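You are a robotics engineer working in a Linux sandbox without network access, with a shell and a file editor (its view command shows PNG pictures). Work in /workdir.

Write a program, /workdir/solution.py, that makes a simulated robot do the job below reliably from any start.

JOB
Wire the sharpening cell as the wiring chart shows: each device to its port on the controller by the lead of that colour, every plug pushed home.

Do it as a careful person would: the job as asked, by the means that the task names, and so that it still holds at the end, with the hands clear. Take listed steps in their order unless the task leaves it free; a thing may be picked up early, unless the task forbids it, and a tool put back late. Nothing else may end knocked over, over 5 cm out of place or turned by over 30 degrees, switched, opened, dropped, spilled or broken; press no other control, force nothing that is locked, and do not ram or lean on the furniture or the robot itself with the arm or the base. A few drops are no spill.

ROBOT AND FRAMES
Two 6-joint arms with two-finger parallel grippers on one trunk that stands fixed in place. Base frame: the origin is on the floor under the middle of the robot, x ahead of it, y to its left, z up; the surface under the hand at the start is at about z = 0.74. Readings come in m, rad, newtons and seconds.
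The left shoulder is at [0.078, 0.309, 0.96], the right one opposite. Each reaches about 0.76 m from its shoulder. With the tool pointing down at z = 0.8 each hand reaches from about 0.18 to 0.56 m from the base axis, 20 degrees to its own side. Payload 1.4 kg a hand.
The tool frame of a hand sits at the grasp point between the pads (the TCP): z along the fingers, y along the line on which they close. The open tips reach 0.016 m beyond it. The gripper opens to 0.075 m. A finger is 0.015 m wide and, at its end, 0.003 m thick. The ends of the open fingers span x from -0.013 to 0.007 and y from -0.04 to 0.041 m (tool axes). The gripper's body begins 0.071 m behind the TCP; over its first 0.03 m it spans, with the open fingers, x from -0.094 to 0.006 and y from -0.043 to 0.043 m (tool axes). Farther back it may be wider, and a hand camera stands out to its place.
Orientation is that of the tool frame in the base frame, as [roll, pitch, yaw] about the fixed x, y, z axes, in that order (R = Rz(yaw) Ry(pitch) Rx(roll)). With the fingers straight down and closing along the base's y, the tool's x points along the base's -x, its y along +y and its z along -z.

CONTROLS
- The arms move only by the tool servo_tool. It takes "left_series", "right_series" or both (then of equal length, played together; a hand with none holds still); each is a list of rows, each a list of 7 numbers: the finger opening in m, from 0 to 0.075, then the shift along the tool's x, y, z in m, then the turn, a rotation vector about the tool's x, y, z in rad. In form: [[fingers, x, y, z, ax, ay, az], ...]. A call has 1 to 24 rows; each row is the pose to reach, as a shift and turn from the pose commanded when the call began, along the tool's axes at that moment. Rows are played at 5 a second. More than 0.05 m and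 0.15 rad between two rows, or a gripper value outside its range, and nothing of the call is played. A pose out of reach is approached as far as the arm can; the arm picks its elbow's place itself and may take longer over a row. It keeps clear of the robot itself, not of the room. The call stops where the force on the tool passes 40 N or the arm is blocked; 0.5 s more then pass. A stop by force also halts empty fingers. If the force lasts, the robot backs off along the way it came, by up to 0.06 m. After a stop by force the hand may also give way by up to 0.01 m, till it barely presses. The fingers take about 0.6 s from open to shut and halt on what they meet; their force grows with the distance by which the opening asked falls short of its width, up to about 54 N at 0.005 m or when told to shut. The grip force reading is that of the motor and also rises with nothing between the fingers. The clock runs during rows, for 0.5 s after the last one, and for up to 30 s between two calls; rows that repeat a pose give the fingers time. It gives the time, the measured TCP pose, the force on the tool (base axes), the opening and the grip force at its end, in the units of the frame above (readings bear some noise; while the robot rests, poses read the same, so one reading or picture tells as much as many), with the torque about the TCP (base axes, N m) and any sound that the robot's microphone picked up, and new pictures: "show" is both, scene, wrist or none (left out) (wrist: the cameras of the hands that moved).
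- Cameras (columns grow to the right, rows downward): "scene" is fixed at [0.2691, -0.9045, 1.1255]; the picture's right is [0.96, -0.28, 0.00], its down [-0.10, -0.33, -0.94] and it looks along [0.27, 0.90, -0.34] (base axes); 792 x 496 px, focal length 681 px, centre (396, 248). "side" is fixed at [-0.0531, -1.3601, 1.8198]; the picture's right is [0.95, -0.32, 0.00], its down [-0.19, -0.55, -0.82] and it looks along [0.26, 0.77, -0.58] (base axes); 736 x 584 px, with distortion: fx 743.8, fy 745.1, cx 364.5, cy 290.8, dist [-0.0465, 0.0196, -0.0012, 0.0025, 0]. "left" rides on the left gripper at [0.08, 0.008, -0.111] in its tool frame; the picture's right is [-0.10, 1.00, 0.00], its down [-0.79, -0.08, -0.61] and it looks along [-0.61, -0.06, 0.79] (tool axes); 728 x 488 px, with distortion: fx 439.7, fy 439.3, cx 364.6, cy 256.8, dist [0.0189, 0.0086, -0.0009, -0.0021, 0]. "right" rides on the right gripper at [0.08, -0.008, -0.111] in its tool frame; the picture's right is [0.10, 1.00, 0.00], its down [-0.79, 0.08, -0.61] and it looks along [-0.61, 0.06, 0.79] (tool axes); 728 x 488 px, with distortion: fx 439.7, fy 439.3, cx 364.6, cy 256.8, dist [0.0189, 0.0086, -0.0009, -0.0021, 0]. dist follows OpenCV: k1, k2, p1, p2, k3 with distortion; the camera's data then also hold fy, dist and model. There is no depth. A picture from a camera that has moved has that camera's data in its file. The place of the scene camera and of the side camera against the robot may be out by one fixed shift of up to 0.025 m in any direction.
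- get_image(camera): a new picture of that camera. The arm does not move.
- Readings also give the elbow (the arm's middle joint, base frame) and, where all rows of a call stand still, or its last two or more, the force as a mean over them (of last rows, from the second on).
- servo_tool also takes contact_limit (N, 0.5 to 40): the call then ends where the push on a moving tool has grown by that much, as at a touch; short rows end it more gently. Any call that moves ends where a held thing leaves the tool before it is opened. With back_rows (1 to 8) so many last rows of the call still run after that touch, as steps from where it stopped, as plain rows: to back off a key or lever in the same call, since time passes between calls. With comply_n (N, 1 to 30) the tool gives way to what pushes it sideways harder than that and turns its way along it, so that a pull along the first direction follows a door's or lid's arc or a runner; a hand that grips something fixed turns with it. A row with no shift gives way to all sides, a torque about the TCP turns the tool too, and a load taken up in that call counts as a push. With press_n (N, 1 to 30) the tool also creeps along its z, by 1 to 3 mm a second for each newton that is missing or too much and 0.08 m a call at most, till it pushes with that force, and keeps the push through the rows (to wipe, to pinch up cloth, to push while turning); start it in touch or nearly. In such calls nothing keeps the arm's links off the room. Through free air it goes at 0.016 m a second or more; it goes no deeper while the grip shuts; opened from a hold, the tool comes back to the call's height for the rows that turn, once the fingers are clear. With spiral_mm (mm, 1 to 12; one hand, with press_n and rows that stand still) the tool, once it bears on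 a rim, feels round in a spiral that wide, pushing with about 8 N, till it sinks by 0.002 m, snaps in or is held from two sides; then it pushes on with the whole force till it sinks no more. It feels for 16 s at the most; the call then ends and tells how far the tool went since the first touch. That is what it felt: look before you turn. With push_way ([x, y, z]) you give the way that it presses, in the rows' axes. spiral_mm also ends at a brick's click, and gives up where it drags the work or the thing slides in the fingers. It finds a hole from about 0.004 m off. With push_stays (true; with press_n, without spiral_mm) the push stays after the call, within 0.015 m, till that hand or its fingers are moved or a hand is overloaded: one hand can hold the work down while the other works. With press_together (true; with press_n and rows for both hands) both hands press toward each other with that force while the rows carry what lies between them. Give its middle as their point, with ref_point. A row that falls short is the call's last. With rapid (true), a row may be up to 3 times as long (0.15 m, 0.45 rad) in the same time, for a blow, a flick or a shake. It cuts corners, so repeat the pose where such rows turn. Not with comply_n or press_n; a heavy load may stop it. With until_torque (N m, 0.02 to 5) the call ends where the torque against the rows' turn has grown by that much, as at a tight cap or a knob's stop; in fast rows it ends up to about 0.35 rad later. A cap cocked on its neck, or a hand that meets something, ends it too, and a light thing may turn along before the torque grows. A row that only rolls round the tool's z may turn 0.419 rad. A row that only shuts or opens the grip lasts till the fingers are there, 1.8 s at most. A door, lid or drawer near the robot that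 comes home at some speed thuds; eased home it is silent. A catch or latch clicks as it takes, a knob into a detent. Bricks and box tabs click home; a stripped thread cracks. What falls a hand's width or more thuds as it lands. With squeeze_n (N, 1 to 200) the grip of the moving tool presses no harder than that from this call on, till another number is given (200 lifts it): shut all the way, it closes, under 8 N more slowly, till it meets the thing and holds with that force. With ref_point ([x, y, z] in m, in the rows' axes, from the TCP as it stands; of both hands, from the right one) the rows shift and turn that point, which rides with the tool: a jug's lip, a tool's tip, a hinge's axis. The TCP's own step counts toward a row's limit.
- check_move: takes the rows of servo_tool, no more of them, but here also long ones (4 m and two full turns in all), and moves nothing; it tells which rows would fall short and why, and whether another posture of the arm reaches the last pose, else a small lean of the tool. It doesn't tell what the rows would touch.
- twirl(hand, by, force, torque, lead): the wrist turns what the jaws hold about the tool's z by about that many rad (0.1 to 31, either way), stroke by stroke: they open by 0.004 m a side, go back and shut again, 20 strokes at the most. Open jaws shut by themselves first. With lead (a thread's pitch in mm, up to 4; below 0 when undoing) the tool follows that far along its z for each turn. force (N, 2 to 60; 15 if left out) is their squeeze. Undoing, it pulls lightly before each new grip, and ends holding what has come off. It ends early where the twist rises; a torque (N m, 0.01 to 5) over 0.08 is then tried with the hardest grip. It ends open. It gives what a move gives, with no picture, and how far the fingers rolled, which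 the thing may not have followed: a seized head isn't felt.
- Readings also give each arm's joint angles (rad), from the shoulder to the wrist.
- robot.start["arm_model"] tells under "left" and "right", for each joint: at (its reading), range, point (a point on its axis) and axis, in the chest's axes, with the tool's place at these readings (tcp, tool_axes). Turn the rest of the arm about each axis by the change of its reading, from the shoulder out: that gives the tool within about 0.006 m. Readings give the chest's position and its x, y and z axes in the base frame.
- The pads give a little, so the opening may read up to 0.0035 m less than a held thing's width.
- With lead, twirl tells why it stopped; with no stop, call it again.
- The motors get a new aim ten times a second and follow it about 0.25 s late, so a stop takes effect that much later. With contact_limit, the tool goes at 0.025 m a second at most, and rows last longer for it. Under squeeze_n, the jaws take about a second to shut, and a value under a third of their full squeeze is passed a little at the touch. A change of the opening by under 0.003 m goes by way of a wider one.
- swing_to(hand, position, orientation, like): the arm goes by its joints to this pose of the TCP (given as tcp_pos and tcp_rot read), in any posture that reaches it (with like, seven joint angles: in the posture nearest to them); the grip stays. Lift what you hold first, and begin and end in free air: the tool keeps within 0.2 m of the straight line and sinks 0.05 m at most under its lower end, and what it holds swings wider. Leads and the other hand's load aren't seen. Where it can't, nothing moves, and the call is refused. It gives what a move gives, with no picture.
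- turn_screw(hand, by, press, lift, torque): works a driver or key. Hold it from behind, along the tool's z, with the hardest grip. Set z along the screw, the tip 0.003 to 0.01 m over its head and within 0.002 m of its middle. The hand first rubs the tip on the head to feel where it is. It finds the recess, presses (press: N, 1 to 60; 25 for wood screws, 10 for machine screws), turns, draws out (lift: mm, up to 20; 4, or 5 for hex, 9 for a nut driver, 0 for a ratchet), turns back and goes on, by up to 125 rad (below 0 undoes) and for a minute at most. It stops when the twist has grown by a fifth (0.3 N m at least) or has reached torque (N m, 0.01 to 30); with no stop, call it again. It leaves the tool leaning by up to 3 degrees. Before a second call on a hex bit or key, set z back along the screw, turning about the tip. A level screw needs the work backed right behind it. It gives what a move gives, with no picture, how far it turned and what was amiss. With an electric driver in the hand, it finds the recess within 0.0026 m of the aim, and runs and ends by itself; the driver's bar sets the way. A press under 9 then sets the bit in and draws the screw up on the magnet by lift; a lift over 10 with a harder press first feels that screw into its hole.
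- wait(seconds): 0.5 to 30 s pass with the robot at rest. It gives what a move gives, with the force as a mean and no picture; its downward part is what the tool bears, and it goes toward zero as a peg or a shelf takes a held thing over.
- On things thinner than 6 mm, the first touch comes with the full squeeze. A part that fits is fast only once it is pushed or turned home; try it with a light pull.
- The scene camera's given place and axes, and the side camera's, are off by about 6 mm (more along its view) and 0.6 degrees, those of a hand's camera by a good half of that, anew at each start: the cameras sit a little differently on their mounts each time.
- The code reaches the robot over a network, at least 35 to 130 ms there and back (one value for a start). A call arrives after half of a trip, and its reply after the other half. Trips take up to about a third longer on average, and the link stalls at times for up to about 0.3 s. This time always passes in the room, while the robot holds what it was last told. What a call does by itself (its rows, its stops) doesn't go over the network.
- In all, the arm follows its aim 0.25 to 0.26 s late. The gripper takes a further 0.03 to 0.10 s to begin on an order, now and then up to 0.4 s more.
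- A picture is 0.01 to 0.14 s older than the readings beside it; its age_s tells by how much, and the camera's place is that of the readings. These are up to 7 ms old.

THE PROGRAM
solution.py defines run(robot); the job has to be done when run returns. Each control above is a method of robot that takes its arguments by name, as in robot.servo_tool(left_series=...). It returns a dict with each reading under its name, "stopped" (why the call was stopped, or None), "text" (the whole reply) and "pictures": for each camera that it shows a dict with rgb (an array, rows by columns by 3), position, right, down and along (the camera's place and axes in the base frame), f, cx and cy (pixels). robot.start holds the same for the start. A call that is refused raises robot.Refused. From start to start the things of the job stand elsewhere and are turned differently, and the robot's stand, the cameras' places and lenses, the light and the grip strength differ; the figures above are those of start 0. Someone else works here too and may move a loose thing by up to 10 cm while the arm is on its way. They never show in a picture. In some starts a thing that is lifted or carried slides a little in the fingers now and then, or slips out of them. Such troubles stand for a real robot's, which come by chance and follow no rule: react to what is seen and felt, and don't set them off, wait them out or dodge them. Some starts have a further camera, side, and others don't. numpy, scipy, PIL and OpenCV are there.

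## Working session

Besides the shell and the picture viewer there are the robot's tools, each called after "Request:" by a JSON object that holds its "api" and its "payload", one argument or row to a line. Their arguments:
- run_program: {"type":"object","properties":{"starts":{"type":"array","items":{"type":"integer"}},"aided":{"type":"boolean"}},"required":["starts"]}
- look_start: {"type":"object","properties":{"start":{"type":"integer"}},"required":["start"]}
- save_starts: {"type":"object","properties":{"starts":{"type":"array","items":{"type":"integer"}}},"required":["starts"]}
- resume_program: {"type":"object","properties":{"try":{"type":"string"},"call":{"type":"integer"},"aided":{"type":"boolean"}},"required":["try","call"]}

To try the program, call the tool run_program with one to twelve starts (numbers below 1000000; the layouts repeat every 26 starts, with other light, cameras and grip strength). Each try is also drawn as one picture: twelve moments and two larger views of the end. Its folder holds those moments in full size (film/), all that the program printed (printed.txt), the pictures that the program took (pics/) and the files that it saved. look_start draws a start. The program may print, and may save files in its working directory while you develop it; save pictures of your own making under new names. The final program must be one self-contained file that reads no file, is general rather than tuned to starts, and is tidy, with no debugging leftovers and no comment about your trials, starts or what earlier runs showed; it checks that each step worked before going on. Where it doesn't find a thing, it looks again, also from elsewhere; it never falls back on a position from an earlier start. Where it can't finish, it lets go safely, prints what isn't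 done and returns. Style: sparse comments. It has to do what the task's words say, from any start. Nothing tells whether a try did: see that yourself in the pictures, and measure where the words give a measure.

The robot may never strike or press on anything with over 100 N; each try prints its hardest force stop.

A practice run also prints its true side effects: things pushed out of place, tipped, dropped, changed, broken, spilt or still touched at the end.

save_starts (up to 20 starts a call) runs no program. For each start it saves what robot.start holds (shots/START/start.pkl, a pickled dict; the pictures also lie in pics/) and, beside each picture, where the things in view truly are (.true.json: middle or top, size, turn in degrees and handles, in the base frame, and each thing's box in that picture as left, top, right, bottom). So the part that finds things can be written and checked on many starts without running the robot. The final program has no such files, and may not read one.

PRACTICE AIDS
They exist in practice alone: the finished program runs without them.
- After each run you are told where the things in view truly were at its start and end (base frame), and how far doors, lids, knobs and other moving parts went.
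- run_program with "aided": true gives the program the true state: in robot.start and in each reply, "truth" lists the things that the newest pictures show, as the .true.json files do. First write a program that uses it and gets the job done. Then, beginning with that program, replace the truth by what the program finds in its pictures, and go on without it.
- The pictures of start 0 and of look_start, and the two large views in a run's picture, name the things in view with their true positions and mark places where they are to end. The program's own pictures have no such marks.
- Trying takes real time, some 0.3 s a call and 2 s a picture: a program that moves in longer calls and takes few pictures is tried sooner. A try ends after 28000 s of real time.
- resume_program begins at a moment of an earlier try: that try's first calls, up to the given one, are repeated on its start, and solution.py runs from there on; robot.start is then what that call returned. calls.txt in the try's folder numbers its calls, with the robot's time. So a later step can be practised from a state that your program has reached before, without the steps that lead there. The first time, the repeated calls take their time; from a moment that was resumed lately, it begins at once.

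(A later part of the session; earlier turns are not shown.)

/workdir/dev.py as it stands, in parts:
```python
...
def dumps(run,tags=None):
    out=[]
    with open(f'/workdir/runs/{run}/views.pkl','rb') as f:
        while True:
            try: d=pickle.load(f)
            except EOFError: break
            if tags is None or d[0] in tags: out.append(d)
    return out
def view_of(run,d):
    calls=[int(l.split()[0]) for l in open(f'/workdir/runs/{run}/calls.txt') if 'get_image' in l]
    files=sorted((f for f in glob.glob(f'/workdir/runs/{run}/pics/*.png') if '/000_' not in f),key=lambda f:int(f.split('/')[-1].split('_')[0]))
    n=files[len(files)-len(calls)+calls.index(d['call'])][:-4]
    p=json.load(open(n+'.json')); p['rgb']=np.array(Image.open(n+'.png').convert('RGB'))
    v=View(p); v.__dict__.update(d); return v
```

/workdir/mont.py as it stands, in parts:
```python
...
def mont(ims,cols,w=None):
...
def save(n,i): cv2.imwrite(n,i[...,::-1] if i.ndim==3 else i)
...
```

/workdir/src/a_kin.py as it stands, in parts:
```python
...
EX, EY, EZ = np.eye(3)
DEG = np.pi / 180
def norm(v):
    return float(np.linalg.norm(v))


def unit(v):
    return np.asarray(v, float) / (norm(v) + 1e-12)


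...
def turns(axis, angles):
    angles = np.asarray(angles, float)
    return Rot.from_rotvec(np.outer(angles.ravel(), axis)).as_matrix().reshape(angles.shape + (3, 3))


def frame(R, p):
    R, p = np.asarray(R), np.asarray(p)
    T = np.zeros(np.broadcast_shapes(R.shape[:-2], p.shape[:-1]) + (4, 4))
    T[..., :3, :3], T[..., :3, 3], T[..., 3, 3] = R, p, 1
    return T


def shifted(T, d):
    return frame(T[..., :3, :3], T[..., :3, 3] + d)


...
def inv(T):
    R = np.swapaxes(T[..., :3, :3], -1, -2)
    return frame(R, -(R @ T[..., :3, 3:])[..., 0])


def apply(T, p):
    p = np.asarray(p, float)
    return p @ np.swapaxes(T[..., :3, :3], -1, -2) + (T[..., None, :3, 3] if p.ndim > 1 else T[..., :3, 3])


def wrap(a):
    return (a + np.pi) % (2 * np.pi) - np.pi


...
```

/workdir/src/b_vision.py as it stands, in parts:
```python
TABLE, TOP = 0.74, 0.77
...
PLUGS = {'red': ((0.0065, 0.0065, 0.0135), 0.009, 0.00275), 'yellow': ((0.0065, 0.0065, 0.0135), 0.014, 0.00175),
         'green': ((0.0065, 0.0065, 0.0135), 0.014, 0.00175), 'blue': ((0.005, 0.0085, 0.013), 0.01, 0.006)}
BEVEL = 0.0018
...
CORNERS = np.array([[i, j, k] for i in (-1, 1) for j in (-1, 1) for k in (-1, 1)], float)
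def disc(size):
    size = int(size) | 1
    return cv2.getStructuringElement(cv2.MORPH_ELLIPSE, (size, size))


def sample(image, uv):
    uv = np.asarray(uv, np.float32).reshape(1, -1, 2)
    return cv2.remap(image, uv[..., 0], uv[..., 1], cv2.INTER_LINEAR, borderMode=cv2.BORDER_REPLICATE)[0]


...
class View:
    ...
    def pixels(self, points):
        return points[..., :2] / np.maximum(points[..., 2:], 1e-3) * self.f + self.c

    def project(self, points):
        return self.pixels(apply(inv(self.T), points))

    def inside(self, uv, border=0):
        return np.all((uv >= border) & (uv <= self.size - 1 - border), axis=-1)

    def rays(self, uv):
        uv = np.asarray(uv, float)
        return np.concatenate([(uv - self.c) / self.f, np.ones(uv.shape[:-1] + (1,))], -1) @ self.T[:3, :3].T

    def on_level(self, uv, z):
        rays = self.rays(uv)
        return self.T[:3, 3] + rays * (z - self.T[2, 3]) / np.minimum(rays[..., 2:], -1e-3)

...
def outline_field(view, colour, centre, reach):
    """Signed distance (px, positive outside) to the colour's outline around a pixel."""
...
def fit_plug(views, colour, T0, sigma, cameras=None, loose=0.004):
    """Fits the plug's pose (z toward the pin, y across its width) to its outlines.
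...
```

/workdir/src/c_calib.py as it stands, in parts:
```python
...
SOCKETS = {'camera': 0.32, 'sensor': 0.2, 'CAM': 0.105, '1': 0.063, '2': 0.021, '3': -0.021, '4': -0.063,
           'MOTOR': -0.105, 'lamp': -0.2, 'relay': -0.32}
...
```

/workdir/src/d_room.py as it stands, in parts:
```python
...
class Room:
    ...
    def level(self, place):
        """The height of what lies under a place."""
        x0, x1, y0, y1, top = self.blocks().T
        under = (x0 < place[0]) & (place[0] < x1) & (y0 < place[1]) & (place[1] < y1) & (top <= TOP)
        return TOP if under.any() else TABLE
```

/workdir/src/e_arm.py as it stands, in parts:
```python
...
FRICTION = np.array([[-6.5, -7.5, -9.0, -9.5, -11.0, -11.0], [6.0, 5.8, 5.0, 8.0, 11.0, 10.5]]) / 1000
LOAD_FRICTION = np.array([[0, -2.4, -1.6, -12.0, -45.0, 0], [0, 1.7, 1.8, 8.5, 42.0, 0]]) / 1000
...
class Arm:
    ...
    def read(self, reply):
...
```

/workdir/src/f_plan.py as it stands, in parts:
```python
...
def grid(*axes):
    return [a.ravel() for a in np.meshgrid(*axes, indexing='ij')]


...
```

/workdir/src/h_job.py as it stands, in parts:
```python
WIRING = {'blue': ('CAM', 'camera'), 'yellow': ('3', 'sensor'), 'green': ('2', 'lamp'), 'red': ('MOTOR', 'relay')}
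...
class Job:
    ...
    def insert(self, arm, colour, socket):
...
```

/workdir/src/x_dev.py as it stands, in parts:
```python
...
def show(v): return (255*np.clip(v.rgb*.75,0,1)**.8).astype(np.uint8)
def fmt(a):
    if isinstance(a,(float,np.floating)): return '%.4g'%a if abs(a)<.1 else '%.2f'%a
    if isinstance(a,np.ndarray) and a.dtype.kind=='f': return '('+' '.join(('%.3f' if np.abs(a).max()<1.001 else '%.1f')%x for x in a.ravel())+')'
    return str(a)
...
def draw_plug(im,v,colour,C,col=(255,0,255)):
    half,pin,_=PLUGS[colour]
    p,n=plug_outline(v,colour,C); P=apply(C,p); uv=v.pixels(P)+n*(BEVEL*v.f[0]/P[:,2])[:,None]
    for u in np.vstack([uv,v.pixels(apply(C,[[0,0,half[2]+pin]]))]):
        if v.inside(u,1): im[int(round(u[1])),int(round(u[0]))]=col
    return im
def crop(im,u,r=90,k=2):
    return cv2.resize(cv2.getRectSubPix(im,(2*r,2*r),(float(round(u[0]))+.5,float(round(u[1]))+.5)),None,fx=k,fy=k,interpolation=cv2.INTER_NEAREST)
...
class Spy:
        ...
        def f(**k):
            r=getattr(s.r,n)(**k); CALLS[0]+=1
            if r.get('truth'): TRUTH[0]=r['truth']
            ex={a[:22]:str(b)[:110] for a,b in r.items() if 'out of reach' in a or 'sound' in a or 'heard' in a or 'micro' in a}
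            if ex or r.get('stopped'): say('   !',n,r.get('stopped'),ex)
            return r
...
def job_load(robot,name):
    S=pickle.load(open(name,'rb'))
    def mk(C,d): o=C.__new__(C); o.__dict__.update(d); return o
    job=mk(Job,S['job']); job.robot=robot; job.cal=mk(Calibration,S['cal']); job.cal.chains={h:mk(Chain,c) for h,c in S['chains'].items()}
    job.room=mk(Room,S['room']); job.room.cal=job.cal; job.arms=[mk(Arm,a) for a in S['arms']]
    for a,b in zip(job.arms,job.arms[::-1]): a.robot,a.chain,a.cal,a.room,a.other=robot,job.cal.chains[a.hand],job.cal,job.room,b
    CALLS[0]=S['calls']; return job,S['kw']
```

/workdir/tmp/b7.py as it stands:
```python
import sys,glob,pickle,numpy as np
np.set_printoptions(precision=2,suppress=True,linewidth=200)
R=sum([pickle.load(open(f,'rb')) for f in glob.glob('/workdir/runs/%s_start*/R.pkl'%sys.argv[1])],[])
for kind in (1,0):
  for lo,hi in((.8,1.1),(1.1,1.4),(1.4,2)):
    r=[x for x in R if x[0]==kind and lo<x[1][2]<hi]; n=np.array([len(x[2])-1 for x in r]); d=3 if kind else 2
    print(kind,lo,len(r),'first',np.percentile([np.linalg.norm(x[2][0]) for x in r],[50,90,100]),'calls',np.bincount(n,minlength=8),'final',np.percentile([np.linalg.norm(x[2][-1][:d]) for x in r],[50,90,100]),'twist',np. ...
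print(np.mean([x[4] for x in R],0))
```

Request:
{"api": "run_program", "payload": {
  "starts": [0,1,2,3]
}}

```text
start 0: the program ran to its end; ended at 231 s after 180 calls; force stops 0; side effects: none; picture: runs/026_start0/film.png
truly, at the start (base frame, m): blue lead middle [0.611, 0.245, 0.742]; blue plug middle [0.493, 0.282, 0.745], turned -73.0 degrees; blue plug middle [0.534, 0.148, 0.745], turned -73.0 degrees; yellow lead middle [0.556, 0.051, 0.743]; yellow plug middle [0.448, 0.116, 0.746], turned -87.0 degrees; yellow plug middle [0.455, -0.023, 0.746], turned -87.0 degrees; green lead middle [0.557, -0.129, 0.743]; green plug middle [0.448, -0.066, 0.746], turned -86.0 degrees; green plug middle [0.457, -0.206, 0.746], turned -86.0 degrees; red lead middle [0.613, -0.397, 0.743]; red plug middle [0.544, -0.294, 0.746], turned -112.0 degrees; red plug middle [0.492, -0.424, 0.746], turned -112.0 degrees; door lever middle [0.039, 0.572, 1.021], turned to -0.0 degrees (shut 0.0, open 40.0)
truly, at the end (base frame, m): blue lead middle [0.611, 0.245, 0.742]; blue plug middle [0.493, 0.282, 0.745], turned -73.0 degrees; blue plug middle [0.534, 0.148, 0.745], turned -73.0 degrees; yellow lead middle [0.556, 0.051, 0.743]; yellow plug middle [0.448, 0.116, 0.746], turned -87.0 degrees; yellow plug middle [0.455, -0.023, 0.746], turned -87.0 degrees; green lead middle [0.557, -0.129, 0.743]; green plug middle [0.448, -0.066, 0.746], turned -86.0 degrees; green plug middle [0.457, -0.206, 0.746], turned -86.0 degrees; red lead middle [0.613, -0.397, 0.743]; red plug middle [0.544, -0.294, 0.746], turned -112.0 degrees; red plug middle [0.492, -0.424, 0.746], turned -112.0 degrees; wiring chart middle [0.741, -0.093, 0.888],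 turned -90.0 degrees; door lever middle [0.039, 0.572, 1.021], turned to -0.0 degrees (shut 0.0, open 40.0); socket switch middle [0.835, -0.635, 1.017], turned to -7.0 degrees (shut -7.0, open 7.0); second socket switch middle [0.835, -0.665, 1.017], turned to 7.0 degrees (shut -7.0, open 7.0)
truly, parts that move: door lever turns from 0 (shut) to 40 (open) degrees: -0 at the start, -0 to -0 on the way, -0 at the end; socket switch turns from -7 (shut) to 7 (open) degrees: -7 at the start, -7 to -7 on the way, -7 at the end; second socket switch turns from -7 (shut) to 7 (open) degrees: 7 at the start, 7 to 7 on the way, 7 at the end

start 1: the program ran to its end; ended at 193 s after 142 calls; force stops 0; side effects: none; picture: runs/026_start1/film.png
truly, at the start (base frame, m): blue lead middle [0.682, 0.117, 0.743]; blue plug middle [0.593, 0.228, 0.745], turned -115.0 degrees; blue plug middle [0.588, 0.09, 0.746], turned -126.0 degrees; yellow lead middle [0.647, -0.003, 0.744]; yellow plug middle [0.525, 0.009, 0.746], turned -66.0 degrees; yellow plug middle [0.58, -0.111, 0.746], turned -60.0 degrees; green lead middle [0.71, -0.16, 0.744]; green plug middle [0.66, -0.027, 0.746], turned -124.0 degrees; green plug middle [0.599, -0.166, 0.746], turned -117.0 degrees; red lead middle [0.664, -0.338, 0.743]; red plug middle [0.557, -0.276, 0.746], turned -86.0 degrees; red plug middle [0.567, -0.416, 0.746], turned -86.0 degrees
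truly, at the end (base frame, m): blue lead middle [0.682, 0.117, 0.743]; blue plug middle [0.593, 0.228, 0.745], turned -115.0 degrees; blue plug middle [0.588, 0.09, 0.746], turned -126.0 degrees; yellow lead middle [0.647, -0.003, 0.744]; yellow plug middle [0.525, 0.009, 0.746], turned -66.0 degrees; yellow plug middle [0.58, -0.111, 0.746], turned -60.0 degrees; green lead middle [0.71, -0.16, 0.744]; green plug middle [0.66, -0.027, 0.746], turned -124.0 degrees; green plug middle [0.599, -0.166, 0.746], turned -117.0 degrees; red lead middle [0.664, -0.338, 0.743]; red plug middle [0.557, -0.276, 0.746], turned -86.0 degrees; red plug middle [0.567, -0.416, 0.746], turned -86.0 degrees; door lever middle [0.139, 0.622, 1.021], turned to -0.0 degrees (shut 0.0, open 40.0); wiring chart middle [0.837, -0.009, 0.888], turned -88.0 degrees
truly, parts that move: door lever turns from 0 (shut) to 40 (open) degrees: -0 at the start, -0 to -0 on the way, -0 at the end

start 2: the program ran to its end; ended at 200 s after 157 calls; force stops 0; side effects: none; picture: runs/026_start2/film.png
truly, at the start (base frame, m): blue lead middle [0.663, 0.201, 0.742]; blue plug middle [0.601, 0.308, 0.745], turned -116.0 degrees; blue plug middle [0.541, 0.182, 0.745], turned -116.0 degrees; yellow lead middle [0.703, 0.089, 0.745]; yellow plug middle [0.606, 0.106, 0.746], turned -78.0 degrees; yellow plug middle [0.634, -0.031, 0.746], turned -78.0 degrees; green lead middle [0.706, -0.071, 0.743]; green plug middle [0.604, 0.018, 0.746], turned -80.0 degrees; green plug middle [0.629, -0.12, 0.746], turned -80.0 degrees; red lead middle [0.711, -0.227, 0.743]; red plug middle [0.581, -0.181, 0.746], turned -60.0 degrees; red plug middle [0.651, -0.302, 0.746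], turned -60.0 degrees
truly, at the end (base frame, m): blue lead middle [0.663, 0.201, 0.742]; blue plug middle [0.601, 0.308, 0.745], turned -116.0 degrees; blue plug middle [0.541, 0.182, 0.745], turned -116.0 degrees; yellow lead middle [0.703, 0.089, 0.745]; yellow plug middle [0.606, 0.106, 0.746], turned -78.0 degrees; yellow plug middle [0.634, -0.031, 0.746], turned -78.0 degrees; green lead middle [0.706, -0.071, 0.743]; green plug middle [0.604, 0.018, 0.746], turned -80.0 degrees; green plug middle [0.629, -0.12, 0.746], turned -80.0 degrees; red lead middle [0.711, -0.227, 0.743]; red plug middle [0.581, -0.181, 0.746], turned -60.0 degrees; red plug middle [0.651, -0.302, 0.746], turned -60.0 degrees; door lever middle [0.139, 0.672, 1.021], turned to -0.0 degrees (shut 0.0, open 40.0); wiring chart middle [0.836, 0.001, 0.888], turned -90.0 degrees
truly, parts that move: door lever turns from 0 (shut) to 40 (open) degrees: -0 at the start, -0 to -0 on the way, -0 at the end

start 3: the program ran to its end; ended at 191 s after 146 calls; force stops 0; side effects: none; picture: runs/026_start3/film.png
truly, at the start (base frame, m): blue lead middle [0.718, 0.242, 0.742]; blue plug middle [0.657, 0.339, 0.745], turned -119.0 degrees; blue plug middle [0.589, 0.217, 0.745], turned -119.0 degrees; yellow lead middle [0.702, 0.039, 0.744]; yellow plug middle [0.629, 0.082, 0.746], turned -101.0 degrees; yellow plug middle [0.602, -0.056, 0.746], turned -101.0 degrees; green lead middle [0.709, -0.053, 0.744]; green plug middle [0.589, 0.003, 0.746], turned -77.0 degrees; green plug middle [0.62, -0.133, 0.746], turned -79.0 degrees; red lead middle [0.66, -0.205, 0.743]; red plug middle [0.545, -0.156, 0.746], turned -81.0 degrees; red plug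 middle [0.573, -0.293, 0.746], turned -79.0 degrees
truly, at the end (base frame, m): blue lead middle [0.718, 0.242, 0.742]; blue plug middle [0.657, 0.339, 0.745], turned -119.0 degrees; blue plug middle [0.589, 0.217, 0.745], turned -119.0 degrees; yellow lead middle [0.702, 0.039, 0.744]; yellow plug middle [0.629, 0.082, 0.746], turned -101.0 degrees; yellow plug middle [0.602, -0.056, 0.746], turned -101.0 degrees; green lead middle [0.709, -0.053, 0.744]; green plug middle [0.589, 0.003, 0.746], turned -77.0 degrees; green plug middle [0.62, -0.133, 0.746], turned -79.0 degrees; red lead middle [0.66, -0.205, 0.743]; red plug middle [0.545, -0.156, 0.746], turned -81.0 degrees; red plug middle [0.573, -0.293, 0.746], turned -79.0 degrees; door lever middle [0.139, 0.672, 1.021], turned to -0.0 degrees (shut 0.0, open 40.0); wiring chart middle [0.841, -0.008, 0.888], turned -90.0 degrees
truly, parts that move: door lever turns from 0 (shut) to 40 (open) degrees: -0 at the start, -0 to -0 on the way, -0 at the end
```

```bash
cd /workdir; python3 tmp/b7.py 026; cat runs/026*/log.txt | cut -c1-200 | head
```

```text
1 0.8 6 first [1.68 3.13 3.28] calls [3 0 0 1 1 0 0 1] final [0.87 0.93 0.94] twist [0.3  0.81]
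1 1.1 48 first [1.53 2.89 3.8 ] calls [22 19  6  0  0  1  0  0] final [1.12 1.4  1.48] twist [0.34 0.81]
1 1.4 66 first [1.46 2.83 4.56] calls [35 22  7  1  0  1  0  0] final [0.89 1.37 1.48] twist [0.35 1.07]
0 0.8 6 first [2.27 3.69 4.47] calls [0 0 2 1 1 0 1 1] final [0.25 0.56 0.61] twist [1.03 1.62]
0 1.1 48 first [1.82 2.87 5.15] calls [ 6 16 11  4  4  1  3  3] final [0.4  0.58 1.18] twist [0.78 2.18]
0 1.4 66 first [1.65 2.68 3.73] calls [ 8 32 17  6  3  0  0  0] final [0.45 0.6  0.66] twist [0.77 1.5 ]
[[0.9  0.99 1.05 0.95 0.97 0.94]
 [0.94 1.01 0.98 1.03 0.96 0.99]]cat: 'runs/026*/log.txt': No such file or directory
```

```bash
cd /workdir
cat > src/g_find.py <<'E'
LAMP = np.array([[0.058 + 0.023 * np.cos(a), -0.2 + 0.023 * np.sin(a), z]
                 for a in np.arange(12) * np.pi / 6 for z in (0.785, 0.872)])


def lead_mask(view, colour, room, sockets=()):
    """The pixels of a lead's colour, without the lamp and the plugs in some sockets."""
    mask = (view.tint(colour) > 0.5).astype(np.uint8)
    plugs = [CORNERS * [0.011, 0.011, 0.019] + [0, SOCKETS[name], TOP + 0.019] for name in sockets]
    for body in [LAMP] * (colour != 'blue') + plugs:
        points = apply(inv(view.T) @ room.cal.row, body)
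        if points[:, 2].min() > 0.02:
            cv2.fillConvexPoly(mask, cv2.convexHull(np.round(view.pixels(points)).astype(np.int32)), 0)
    return mask


def blobs(view, colour, room):
    """The pixels at which something of a lead's colour is as thick as a plug's body."""
    mask = lead_mask(view, colour, room, room.plugged & set(WIRING[colour]))
    depth = cv2.distanceTransform(mask, cv2.DIST_L2, 5)
    v, u = np.nonzero(mask)
    places = view.on_level(np.c_[u, v], TABLE + 0.006)
    near = (places[:, 0] < room.cal.place[0] + 0.42) & (np.abs(places[:, 1]) < 0.7) & (places[:, 0] > 0.1)
    thick = np.zeros(mask.shape, np.float32)
    thick[v, u] = (depth[v, u] - 0.5) * apply(inv(view.T), places)[:, 2] / view.f[0] * near
    count, labels = cv2.connectedComponents((thick > 0.0036).astype(np.uint8))
    found = []
    for i in range(1, count):
        v, u = np.nonzero(labels == i)
        weight = thick[v, u] - 0.0035
        if len(u) >= 8 and 0.0044 < thick[v, u].max() < 0.016:
            found.append((weight.sum() / view.scale(view.on_level([u[0], v[0]], TABLE)) ** 2,
                          np.average(np.c_[u, v], axis=0, weights=weight)))
    return [uv for _, uv in sorted(found, key=lambda blob: -blob[0])[:4]]


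def crossing_point(a, uv_a, b, uv_b):
    """Where the rays through two pixels of two pictures come closest, by how much they miss, and their angle."""
    ray_a, ray_b = unit(a.rays(uv_a)), unit(b.rays(uv_b))
    normal = np.cross(ray_a, ray_b)
    depth, _, miss = np.linalg.lstsq(np.c_[ray_a, -ray_b, unit(normal)], b.T[:3, 3] - a.T[:3, 3], rcond=None)[0]
    return a.T[:3, 3] + depth * ray_a, abs(miss), norm(normal)


def cable_at_rear(view, colour, C):
    """How much more of the colour continues behind a plug's body than ahead of it, from -1 to 1."""
    half = PLUGS[colour][0]
    tint = cv2.dilate(view.tint(colour), disc(3))
    outline = cv2.convexHull(view.pixels(apply(C, CORNERS * half)).astype(np.float32))
    seen = []
    for way in (-1, 1):
        uv = view.pixels(apply(C, np.outer(way * (half[2] + np.arange(0.002, 0.02, 0.0015)), EZ)))
        uv = uv[[cv2.pointPolygonTest(outline, (float(u), float(v)), True) < -2 for u, v in uv]][:6]
        seen.append(sample(tint, uv).mean() if len(uv) else 0.0)
    return float(seen[0] - seen[1])


def pointing(yaw, dip, roll=0.0):
    return turns(EZ, yaw) @ turns(EY, np.pi / 2 + dip) @ turns(EZ, roll)


def fit_loose(views, pixels, colour, centre):
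    """The pose of a plug that two pictures show at these pixels, and how well it fits."""
    half = PLUGS[colour][0]
    yaw, dip = grid(np.arange(24) * 15 * DEG, np.array([-50, -25, 0, 20, 40, 60, 80]) * DEG)
    along = np.r_[-half[2] - np.array([0.011, 0.007, 0.003]), np.linspace(-1, 1, 4) * (half[2] - 0.004)]
    inset = np.r_[0.001, 0.0015, 0.002, [0.004] * 4]
    spines = centre + along[:, None] * pointing(yaw, dip)[:, None, :, 2]
    misfit = 0.002 * np.abs(dip)
    for view, uv in zip(views, pixels):
        scale = view.scale(centre)
        field = outline_field(view, colour, uv, 0.04 * scale)
        outside = field(view.project(spines.reshape(-1, 3)) + uv - view.project(centre)).reshape(len(yaw), -1) / scale
        misfit += np.clip(outside + inset, 0, 0.005).sum(1)
    starts = []
    for k in np.argsort(misfit)[:25]:
        R = pointing(yaw[k], dip[k])
        if len(starts) < 3 and all(R[:, 2] @ other[:, 2] < 0.8 for other in starts):
            starts.append(R)
    shifts = [view.rays(uv) - view.rays(view.project(centre)) for view, uv in zip(views, pixels)]
    cameras = [shifted(view.T, -shift * view.f[0] / view.scale(centre)) for view, shift in zip(views, shifts)]

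    def fit(P):
        P, agree, disagree = fit_plug(views, colour, P, [0.006] * 3 + [0.3] * 3, cameras, 0.003)
        rear = max(cable_at_rear(view, colour, view.fitted) for view in views)
        flat = np.exp(-(P[2, 2] ** 2 + min(P[2, 1] ** 2, P[2, 0] ** 2 + (colour == 'blue'))) / 0.15 ** 2)
        return agree - 0.6 * disagree + 0.5 * (min(rear, 0.6) - 0.6) + 0.03 * flat, P

    score, P = max((fit(frame(R, centre)) for R in starts), key=lambda option: option[0])
    rolls = np.array([45, 90, 135] if colour == 'blue' else [30, 60]) * DEG
    rolled = [fit(P @ frame(turns(EZ, roll), np.zeros(3))) for roll in rolls if score < 0.95]
    return max([(score, P)] + rolled, key=lambda option: option[0])


def lowest(colour, P):
    half, pin, pin_half = PLUGS[colour]
    body = apply(P, CORNERS * (np.array(half) - BEVEL))[:, 2].min() - BEVEL
    return min(body, apply(P, EZ * (half[2] + pin))[2] - min(pin_half, 0.002))


def resting(view, colour, P, room):
    """Lays a plug's pose flat if it nearly is, and on what is under it if it nearly touches that."""
    axis = P[:3, 2]
    yaw, dip = np.arctan2(axis[1], axis[0]), -np.arcsin(axis[2])
    R = pointing(yaw, dip).T @ P[:3, :3]
    roll = np.arctan2(R[1, 0], R[0, 0])
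    square = np.round(roll / (np.pi / 2)) * np.pi / 2
    P = frame(pointing(yaw, dip * (abs(dip) > 4 * DEG), roll if abs(roll - square) > 10 * DEG else square), P[:3, 3])
    above = lowest(colour, P) - room.level(P[:3, 3])
    ray = P[:3, 3] - view.T[:3, 3]
    return shifted(P, -above * ray / ray[2]) if -0.015 < above < 0.008 else P


def find_plugs(views, colour, room, known):
    """Adds to the known plugs those that the last picture and an earlier one both show.

    Returns the places of what looks like a plug but is not yet known.
    """
    def open_blobs(view):
        return [uv for uv in view.blobs
                if all(norm(uv - view.project(P[:3, 3])) > 0.016 * view.scale(P[:3, 3]) for P in known)]

    last = views[-1]
    last.blobs = blobs(last, colour, room)
    found = []
    for uv in open_blobs(last):
        pairs = [(*crossing_point(last, uv, view, other), view, other) for view in views[:-1] for other in open_blobs(view)]
        pairs = [pair for pair in pairs if pair[1] < 0.009 and pair[2] > 0.25 and TABLE - 0.02 < pair[0][2] < 0.88]
        for centre, _, _, view, other in sorted(pairs, key=lambda pair: pair[1] - 0.01 * pair[2])[:2]:
            found.append(fit_loose([last, view], [uv, other], colour, centre))
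            if found[-1][0] > 0.8:
                break
    for score, P in sorted(found, key=lambda option: -option[0]):
        say('  fit', score, P[:3, 3], P[:3, 2], P[2, :2])  #D
        if score > 0.4 and all(norm(last.project(P[:3, 3]) - last.project(Q[:3, 3])) > 0.012 * last.scale(P[:3, 3])
                               for Q in known):
            known.append(resting(last, colour, P, room))
    return [view.on_level(uv, TABLE + 0.01) for view in views[::-1] for uv in open_blobs(view)]


def follow_plug(view, colour, P, reach):
    """Fits a plug anew that should be at P, give or take reach; returns its pose and how well it fits."""
    P, agree, disagree = fit_plug([view], colour, P, [reach, reach, 0.0008, 0.04, 0.04, 0.15])
    return P, agree - 0.6 * disagree
E
cat > tmp/v5.py <<'E'
import sys,re; sys.path.insert(0,'/workdir')
from dev import *
exec(open('/workdir/src/x_dev.py').read())
say=lambda *a:print('   ',*[fmt(x) for x in a]) if len(sys.argv)>2 else None
ims=[]
for s in map(int,sys.argv[1]):
    run='021_start%d'%s; states=sorted(glob.glob('/workdir/runs/%s/s0*.pkl'%run)); L=open('/workdir/runs/%s/log.txt'%run).read().split('\n')
    D=dumps(run,['find','hover']); groups=[]; fresh=True
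    for d in D:
        st=[f for f in states if int(f[-8:-4])<=d[3][0]['call']][-1]
        if not groups or groups[-1][0]!=st: groups.append((st,[]))
        groups[-1][1].append(d)
    for st,ds in groups:
        job,kw=job_load(None,st); colour=kw['colour']; views=[]; known=[]; t0=time.process_time()
        c=ds[0][3][0]['call']; line=[l for l in L if l.startswith('%4d find'%c)][0]
        T=[(np.array(eval(a)),float(t),float(y),eval(z)) for a,t,y,z in re.findall(r'(\[[^\]\'\[]*\]) t(\S+) y(\S+) z(\[[^\]]*\])',line)]
        for d in ds:
            views.append(view_of(run,d[3][0])); hints=find_plugs(views,colour,job.room,known)
        half,pin,_=PLUGS[colour]; o=[]
        for P in known:
            cc=apply(P,[0,0,pin/2-.005]); t=min(T,key=lambda t:norm(t[0]-cc))
            o.append('[d %s tilt %.0f/%.0f yaw %.0f roll %.0f top %.3f]'%(fmt((cc-t[0])*1e3),90+np.arcsin(P[2,2])/DEG,t[1],wrap(np.arctan2(P[1,2],P[0,2])-(t[2]-90)*DEG)/DEG,np.arctan2(P[2,1],-P[2,0])/DEG,t[3][1]))
            if abs(t[1]-90)>2 or t[3][1]>.755:
                for v in [v for v in views if v.inside(v.project(P[:3,3]),10)][-2:]: ims.append(crop(draw_plug(show(v),v,colour,inv(v.T)@P),v.project(P[:3,3]),45,2))
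        print(s,c,colour,len(views),'n',len(known),'/',sum(t[1]>30 for t in T),'hints',len(hints),*o,'%.1fs'%(time.process_time()-t0))
save('/workdir/tmp/a.png',mont(ims,8))
E
python3 tmp/v5.py 0123
```

```text
Traceback (most recent call last):
  File "/workdir/tmp/v5.py", line 18, in <module>
    views.append(view_of(run,d[3][0])); hints=find_plugs(views,colour,job.room,known)
                                              ~~~~~~~~~~^^^^^^^^^^^^^^^^^^^^^^^^^^^^^
  File "/workdir/src/g_find.py", line 133, in find_plugs
    say('  fit', score, P[:3, 3], P[:3, 2], P[2, :2])  #D
    ^^^
NameError: name 'say' is not defined
```

```bash
cd /workdir && wc -l src/* && cat build.py dev.py
```

```text
  157 src/a_kin.py
  222 src/b_vision.py
  195 src/c_calib.py
   93 src/d_room.py
  254 src/e_arm.py
  157 src/f_plan.py
  143 src/g_find.py
  366 src/h_job.py
   81 src/x_dev.py
 1668 total
import sys,glob,re
final='--final' in sys.argv
files=[a for a in sys.argv[1:] if a[0]!='-']
files=sorted(glob.glob('/workdir/src/[a-w]_*.py'))+([] if final else ['/workdir/src/x_dev.py'])+files
s='\n\n'.join(open(f).read().rstrip('\n')+'\n' for f in files)
if final: s=''.join(l for l in s.splitlines(True) if not l.rstrip().endswith('#D'))
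open('/workdir/solution.py','w').write(s)
import glob,json,time
from mont import *
for f in sorted(glob.glob('/workdir/src/[a-w]_*.py')): exec(compile(open(f).read(),f,'exec'))
np.set_printoptions(precision=4,suppress=True,linewidth=170)
def truth(s):
    T={}
    for c in ['scene','right','left','side']:
        for t in json.load(open(f'/workdir/shots/{s}/pics/000_{c}.true.json'))['things']:
            if 'plug' in t['name']: T[(t['name'].split()[0],tuple(t['centre']))]=t
    return T
def show(v): return (255*np.clip(v.rgb*.75,0,1)**.8).astype(np.uint8)
def meas(r,h): return frame(Rot.from_euler('xyz',r[h+'_tcp_rot']).as_matrix(),r[h+'_tcp_pos'])
from PIL import Image
def dumps(run,tags=None):
    out=[]
    with open(f'/workdir/runs/{run}/views.pkl','rb') as f:
        while True:
            try: d=pickle.load(f)
            except EOFError: break
            if tags is None or d[0] in tags: out.append(d)
    return out
def view_of(run,d):
    calls=[int(l.split()[0]) for l in open(f'/workdir/runs/{run}/calls.txt') if 'get_image' in l]
    files=sorted((f for f in glob.glob(f'/workdir/runs/{run}/pics/*.png') if '/000_' not in f),key=lambda f:int(f.split('/')[-1].split('_')[0]))
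    n=files[len(files)-len(calls)+calls.index(d['call'])][:-4]
    p=json.load(open(n+'.json')); p['rgb']=np.array(Image.open(n+'.png').convert('RGB'))
    v=View(p); v.__dict__.update(d); return v
```

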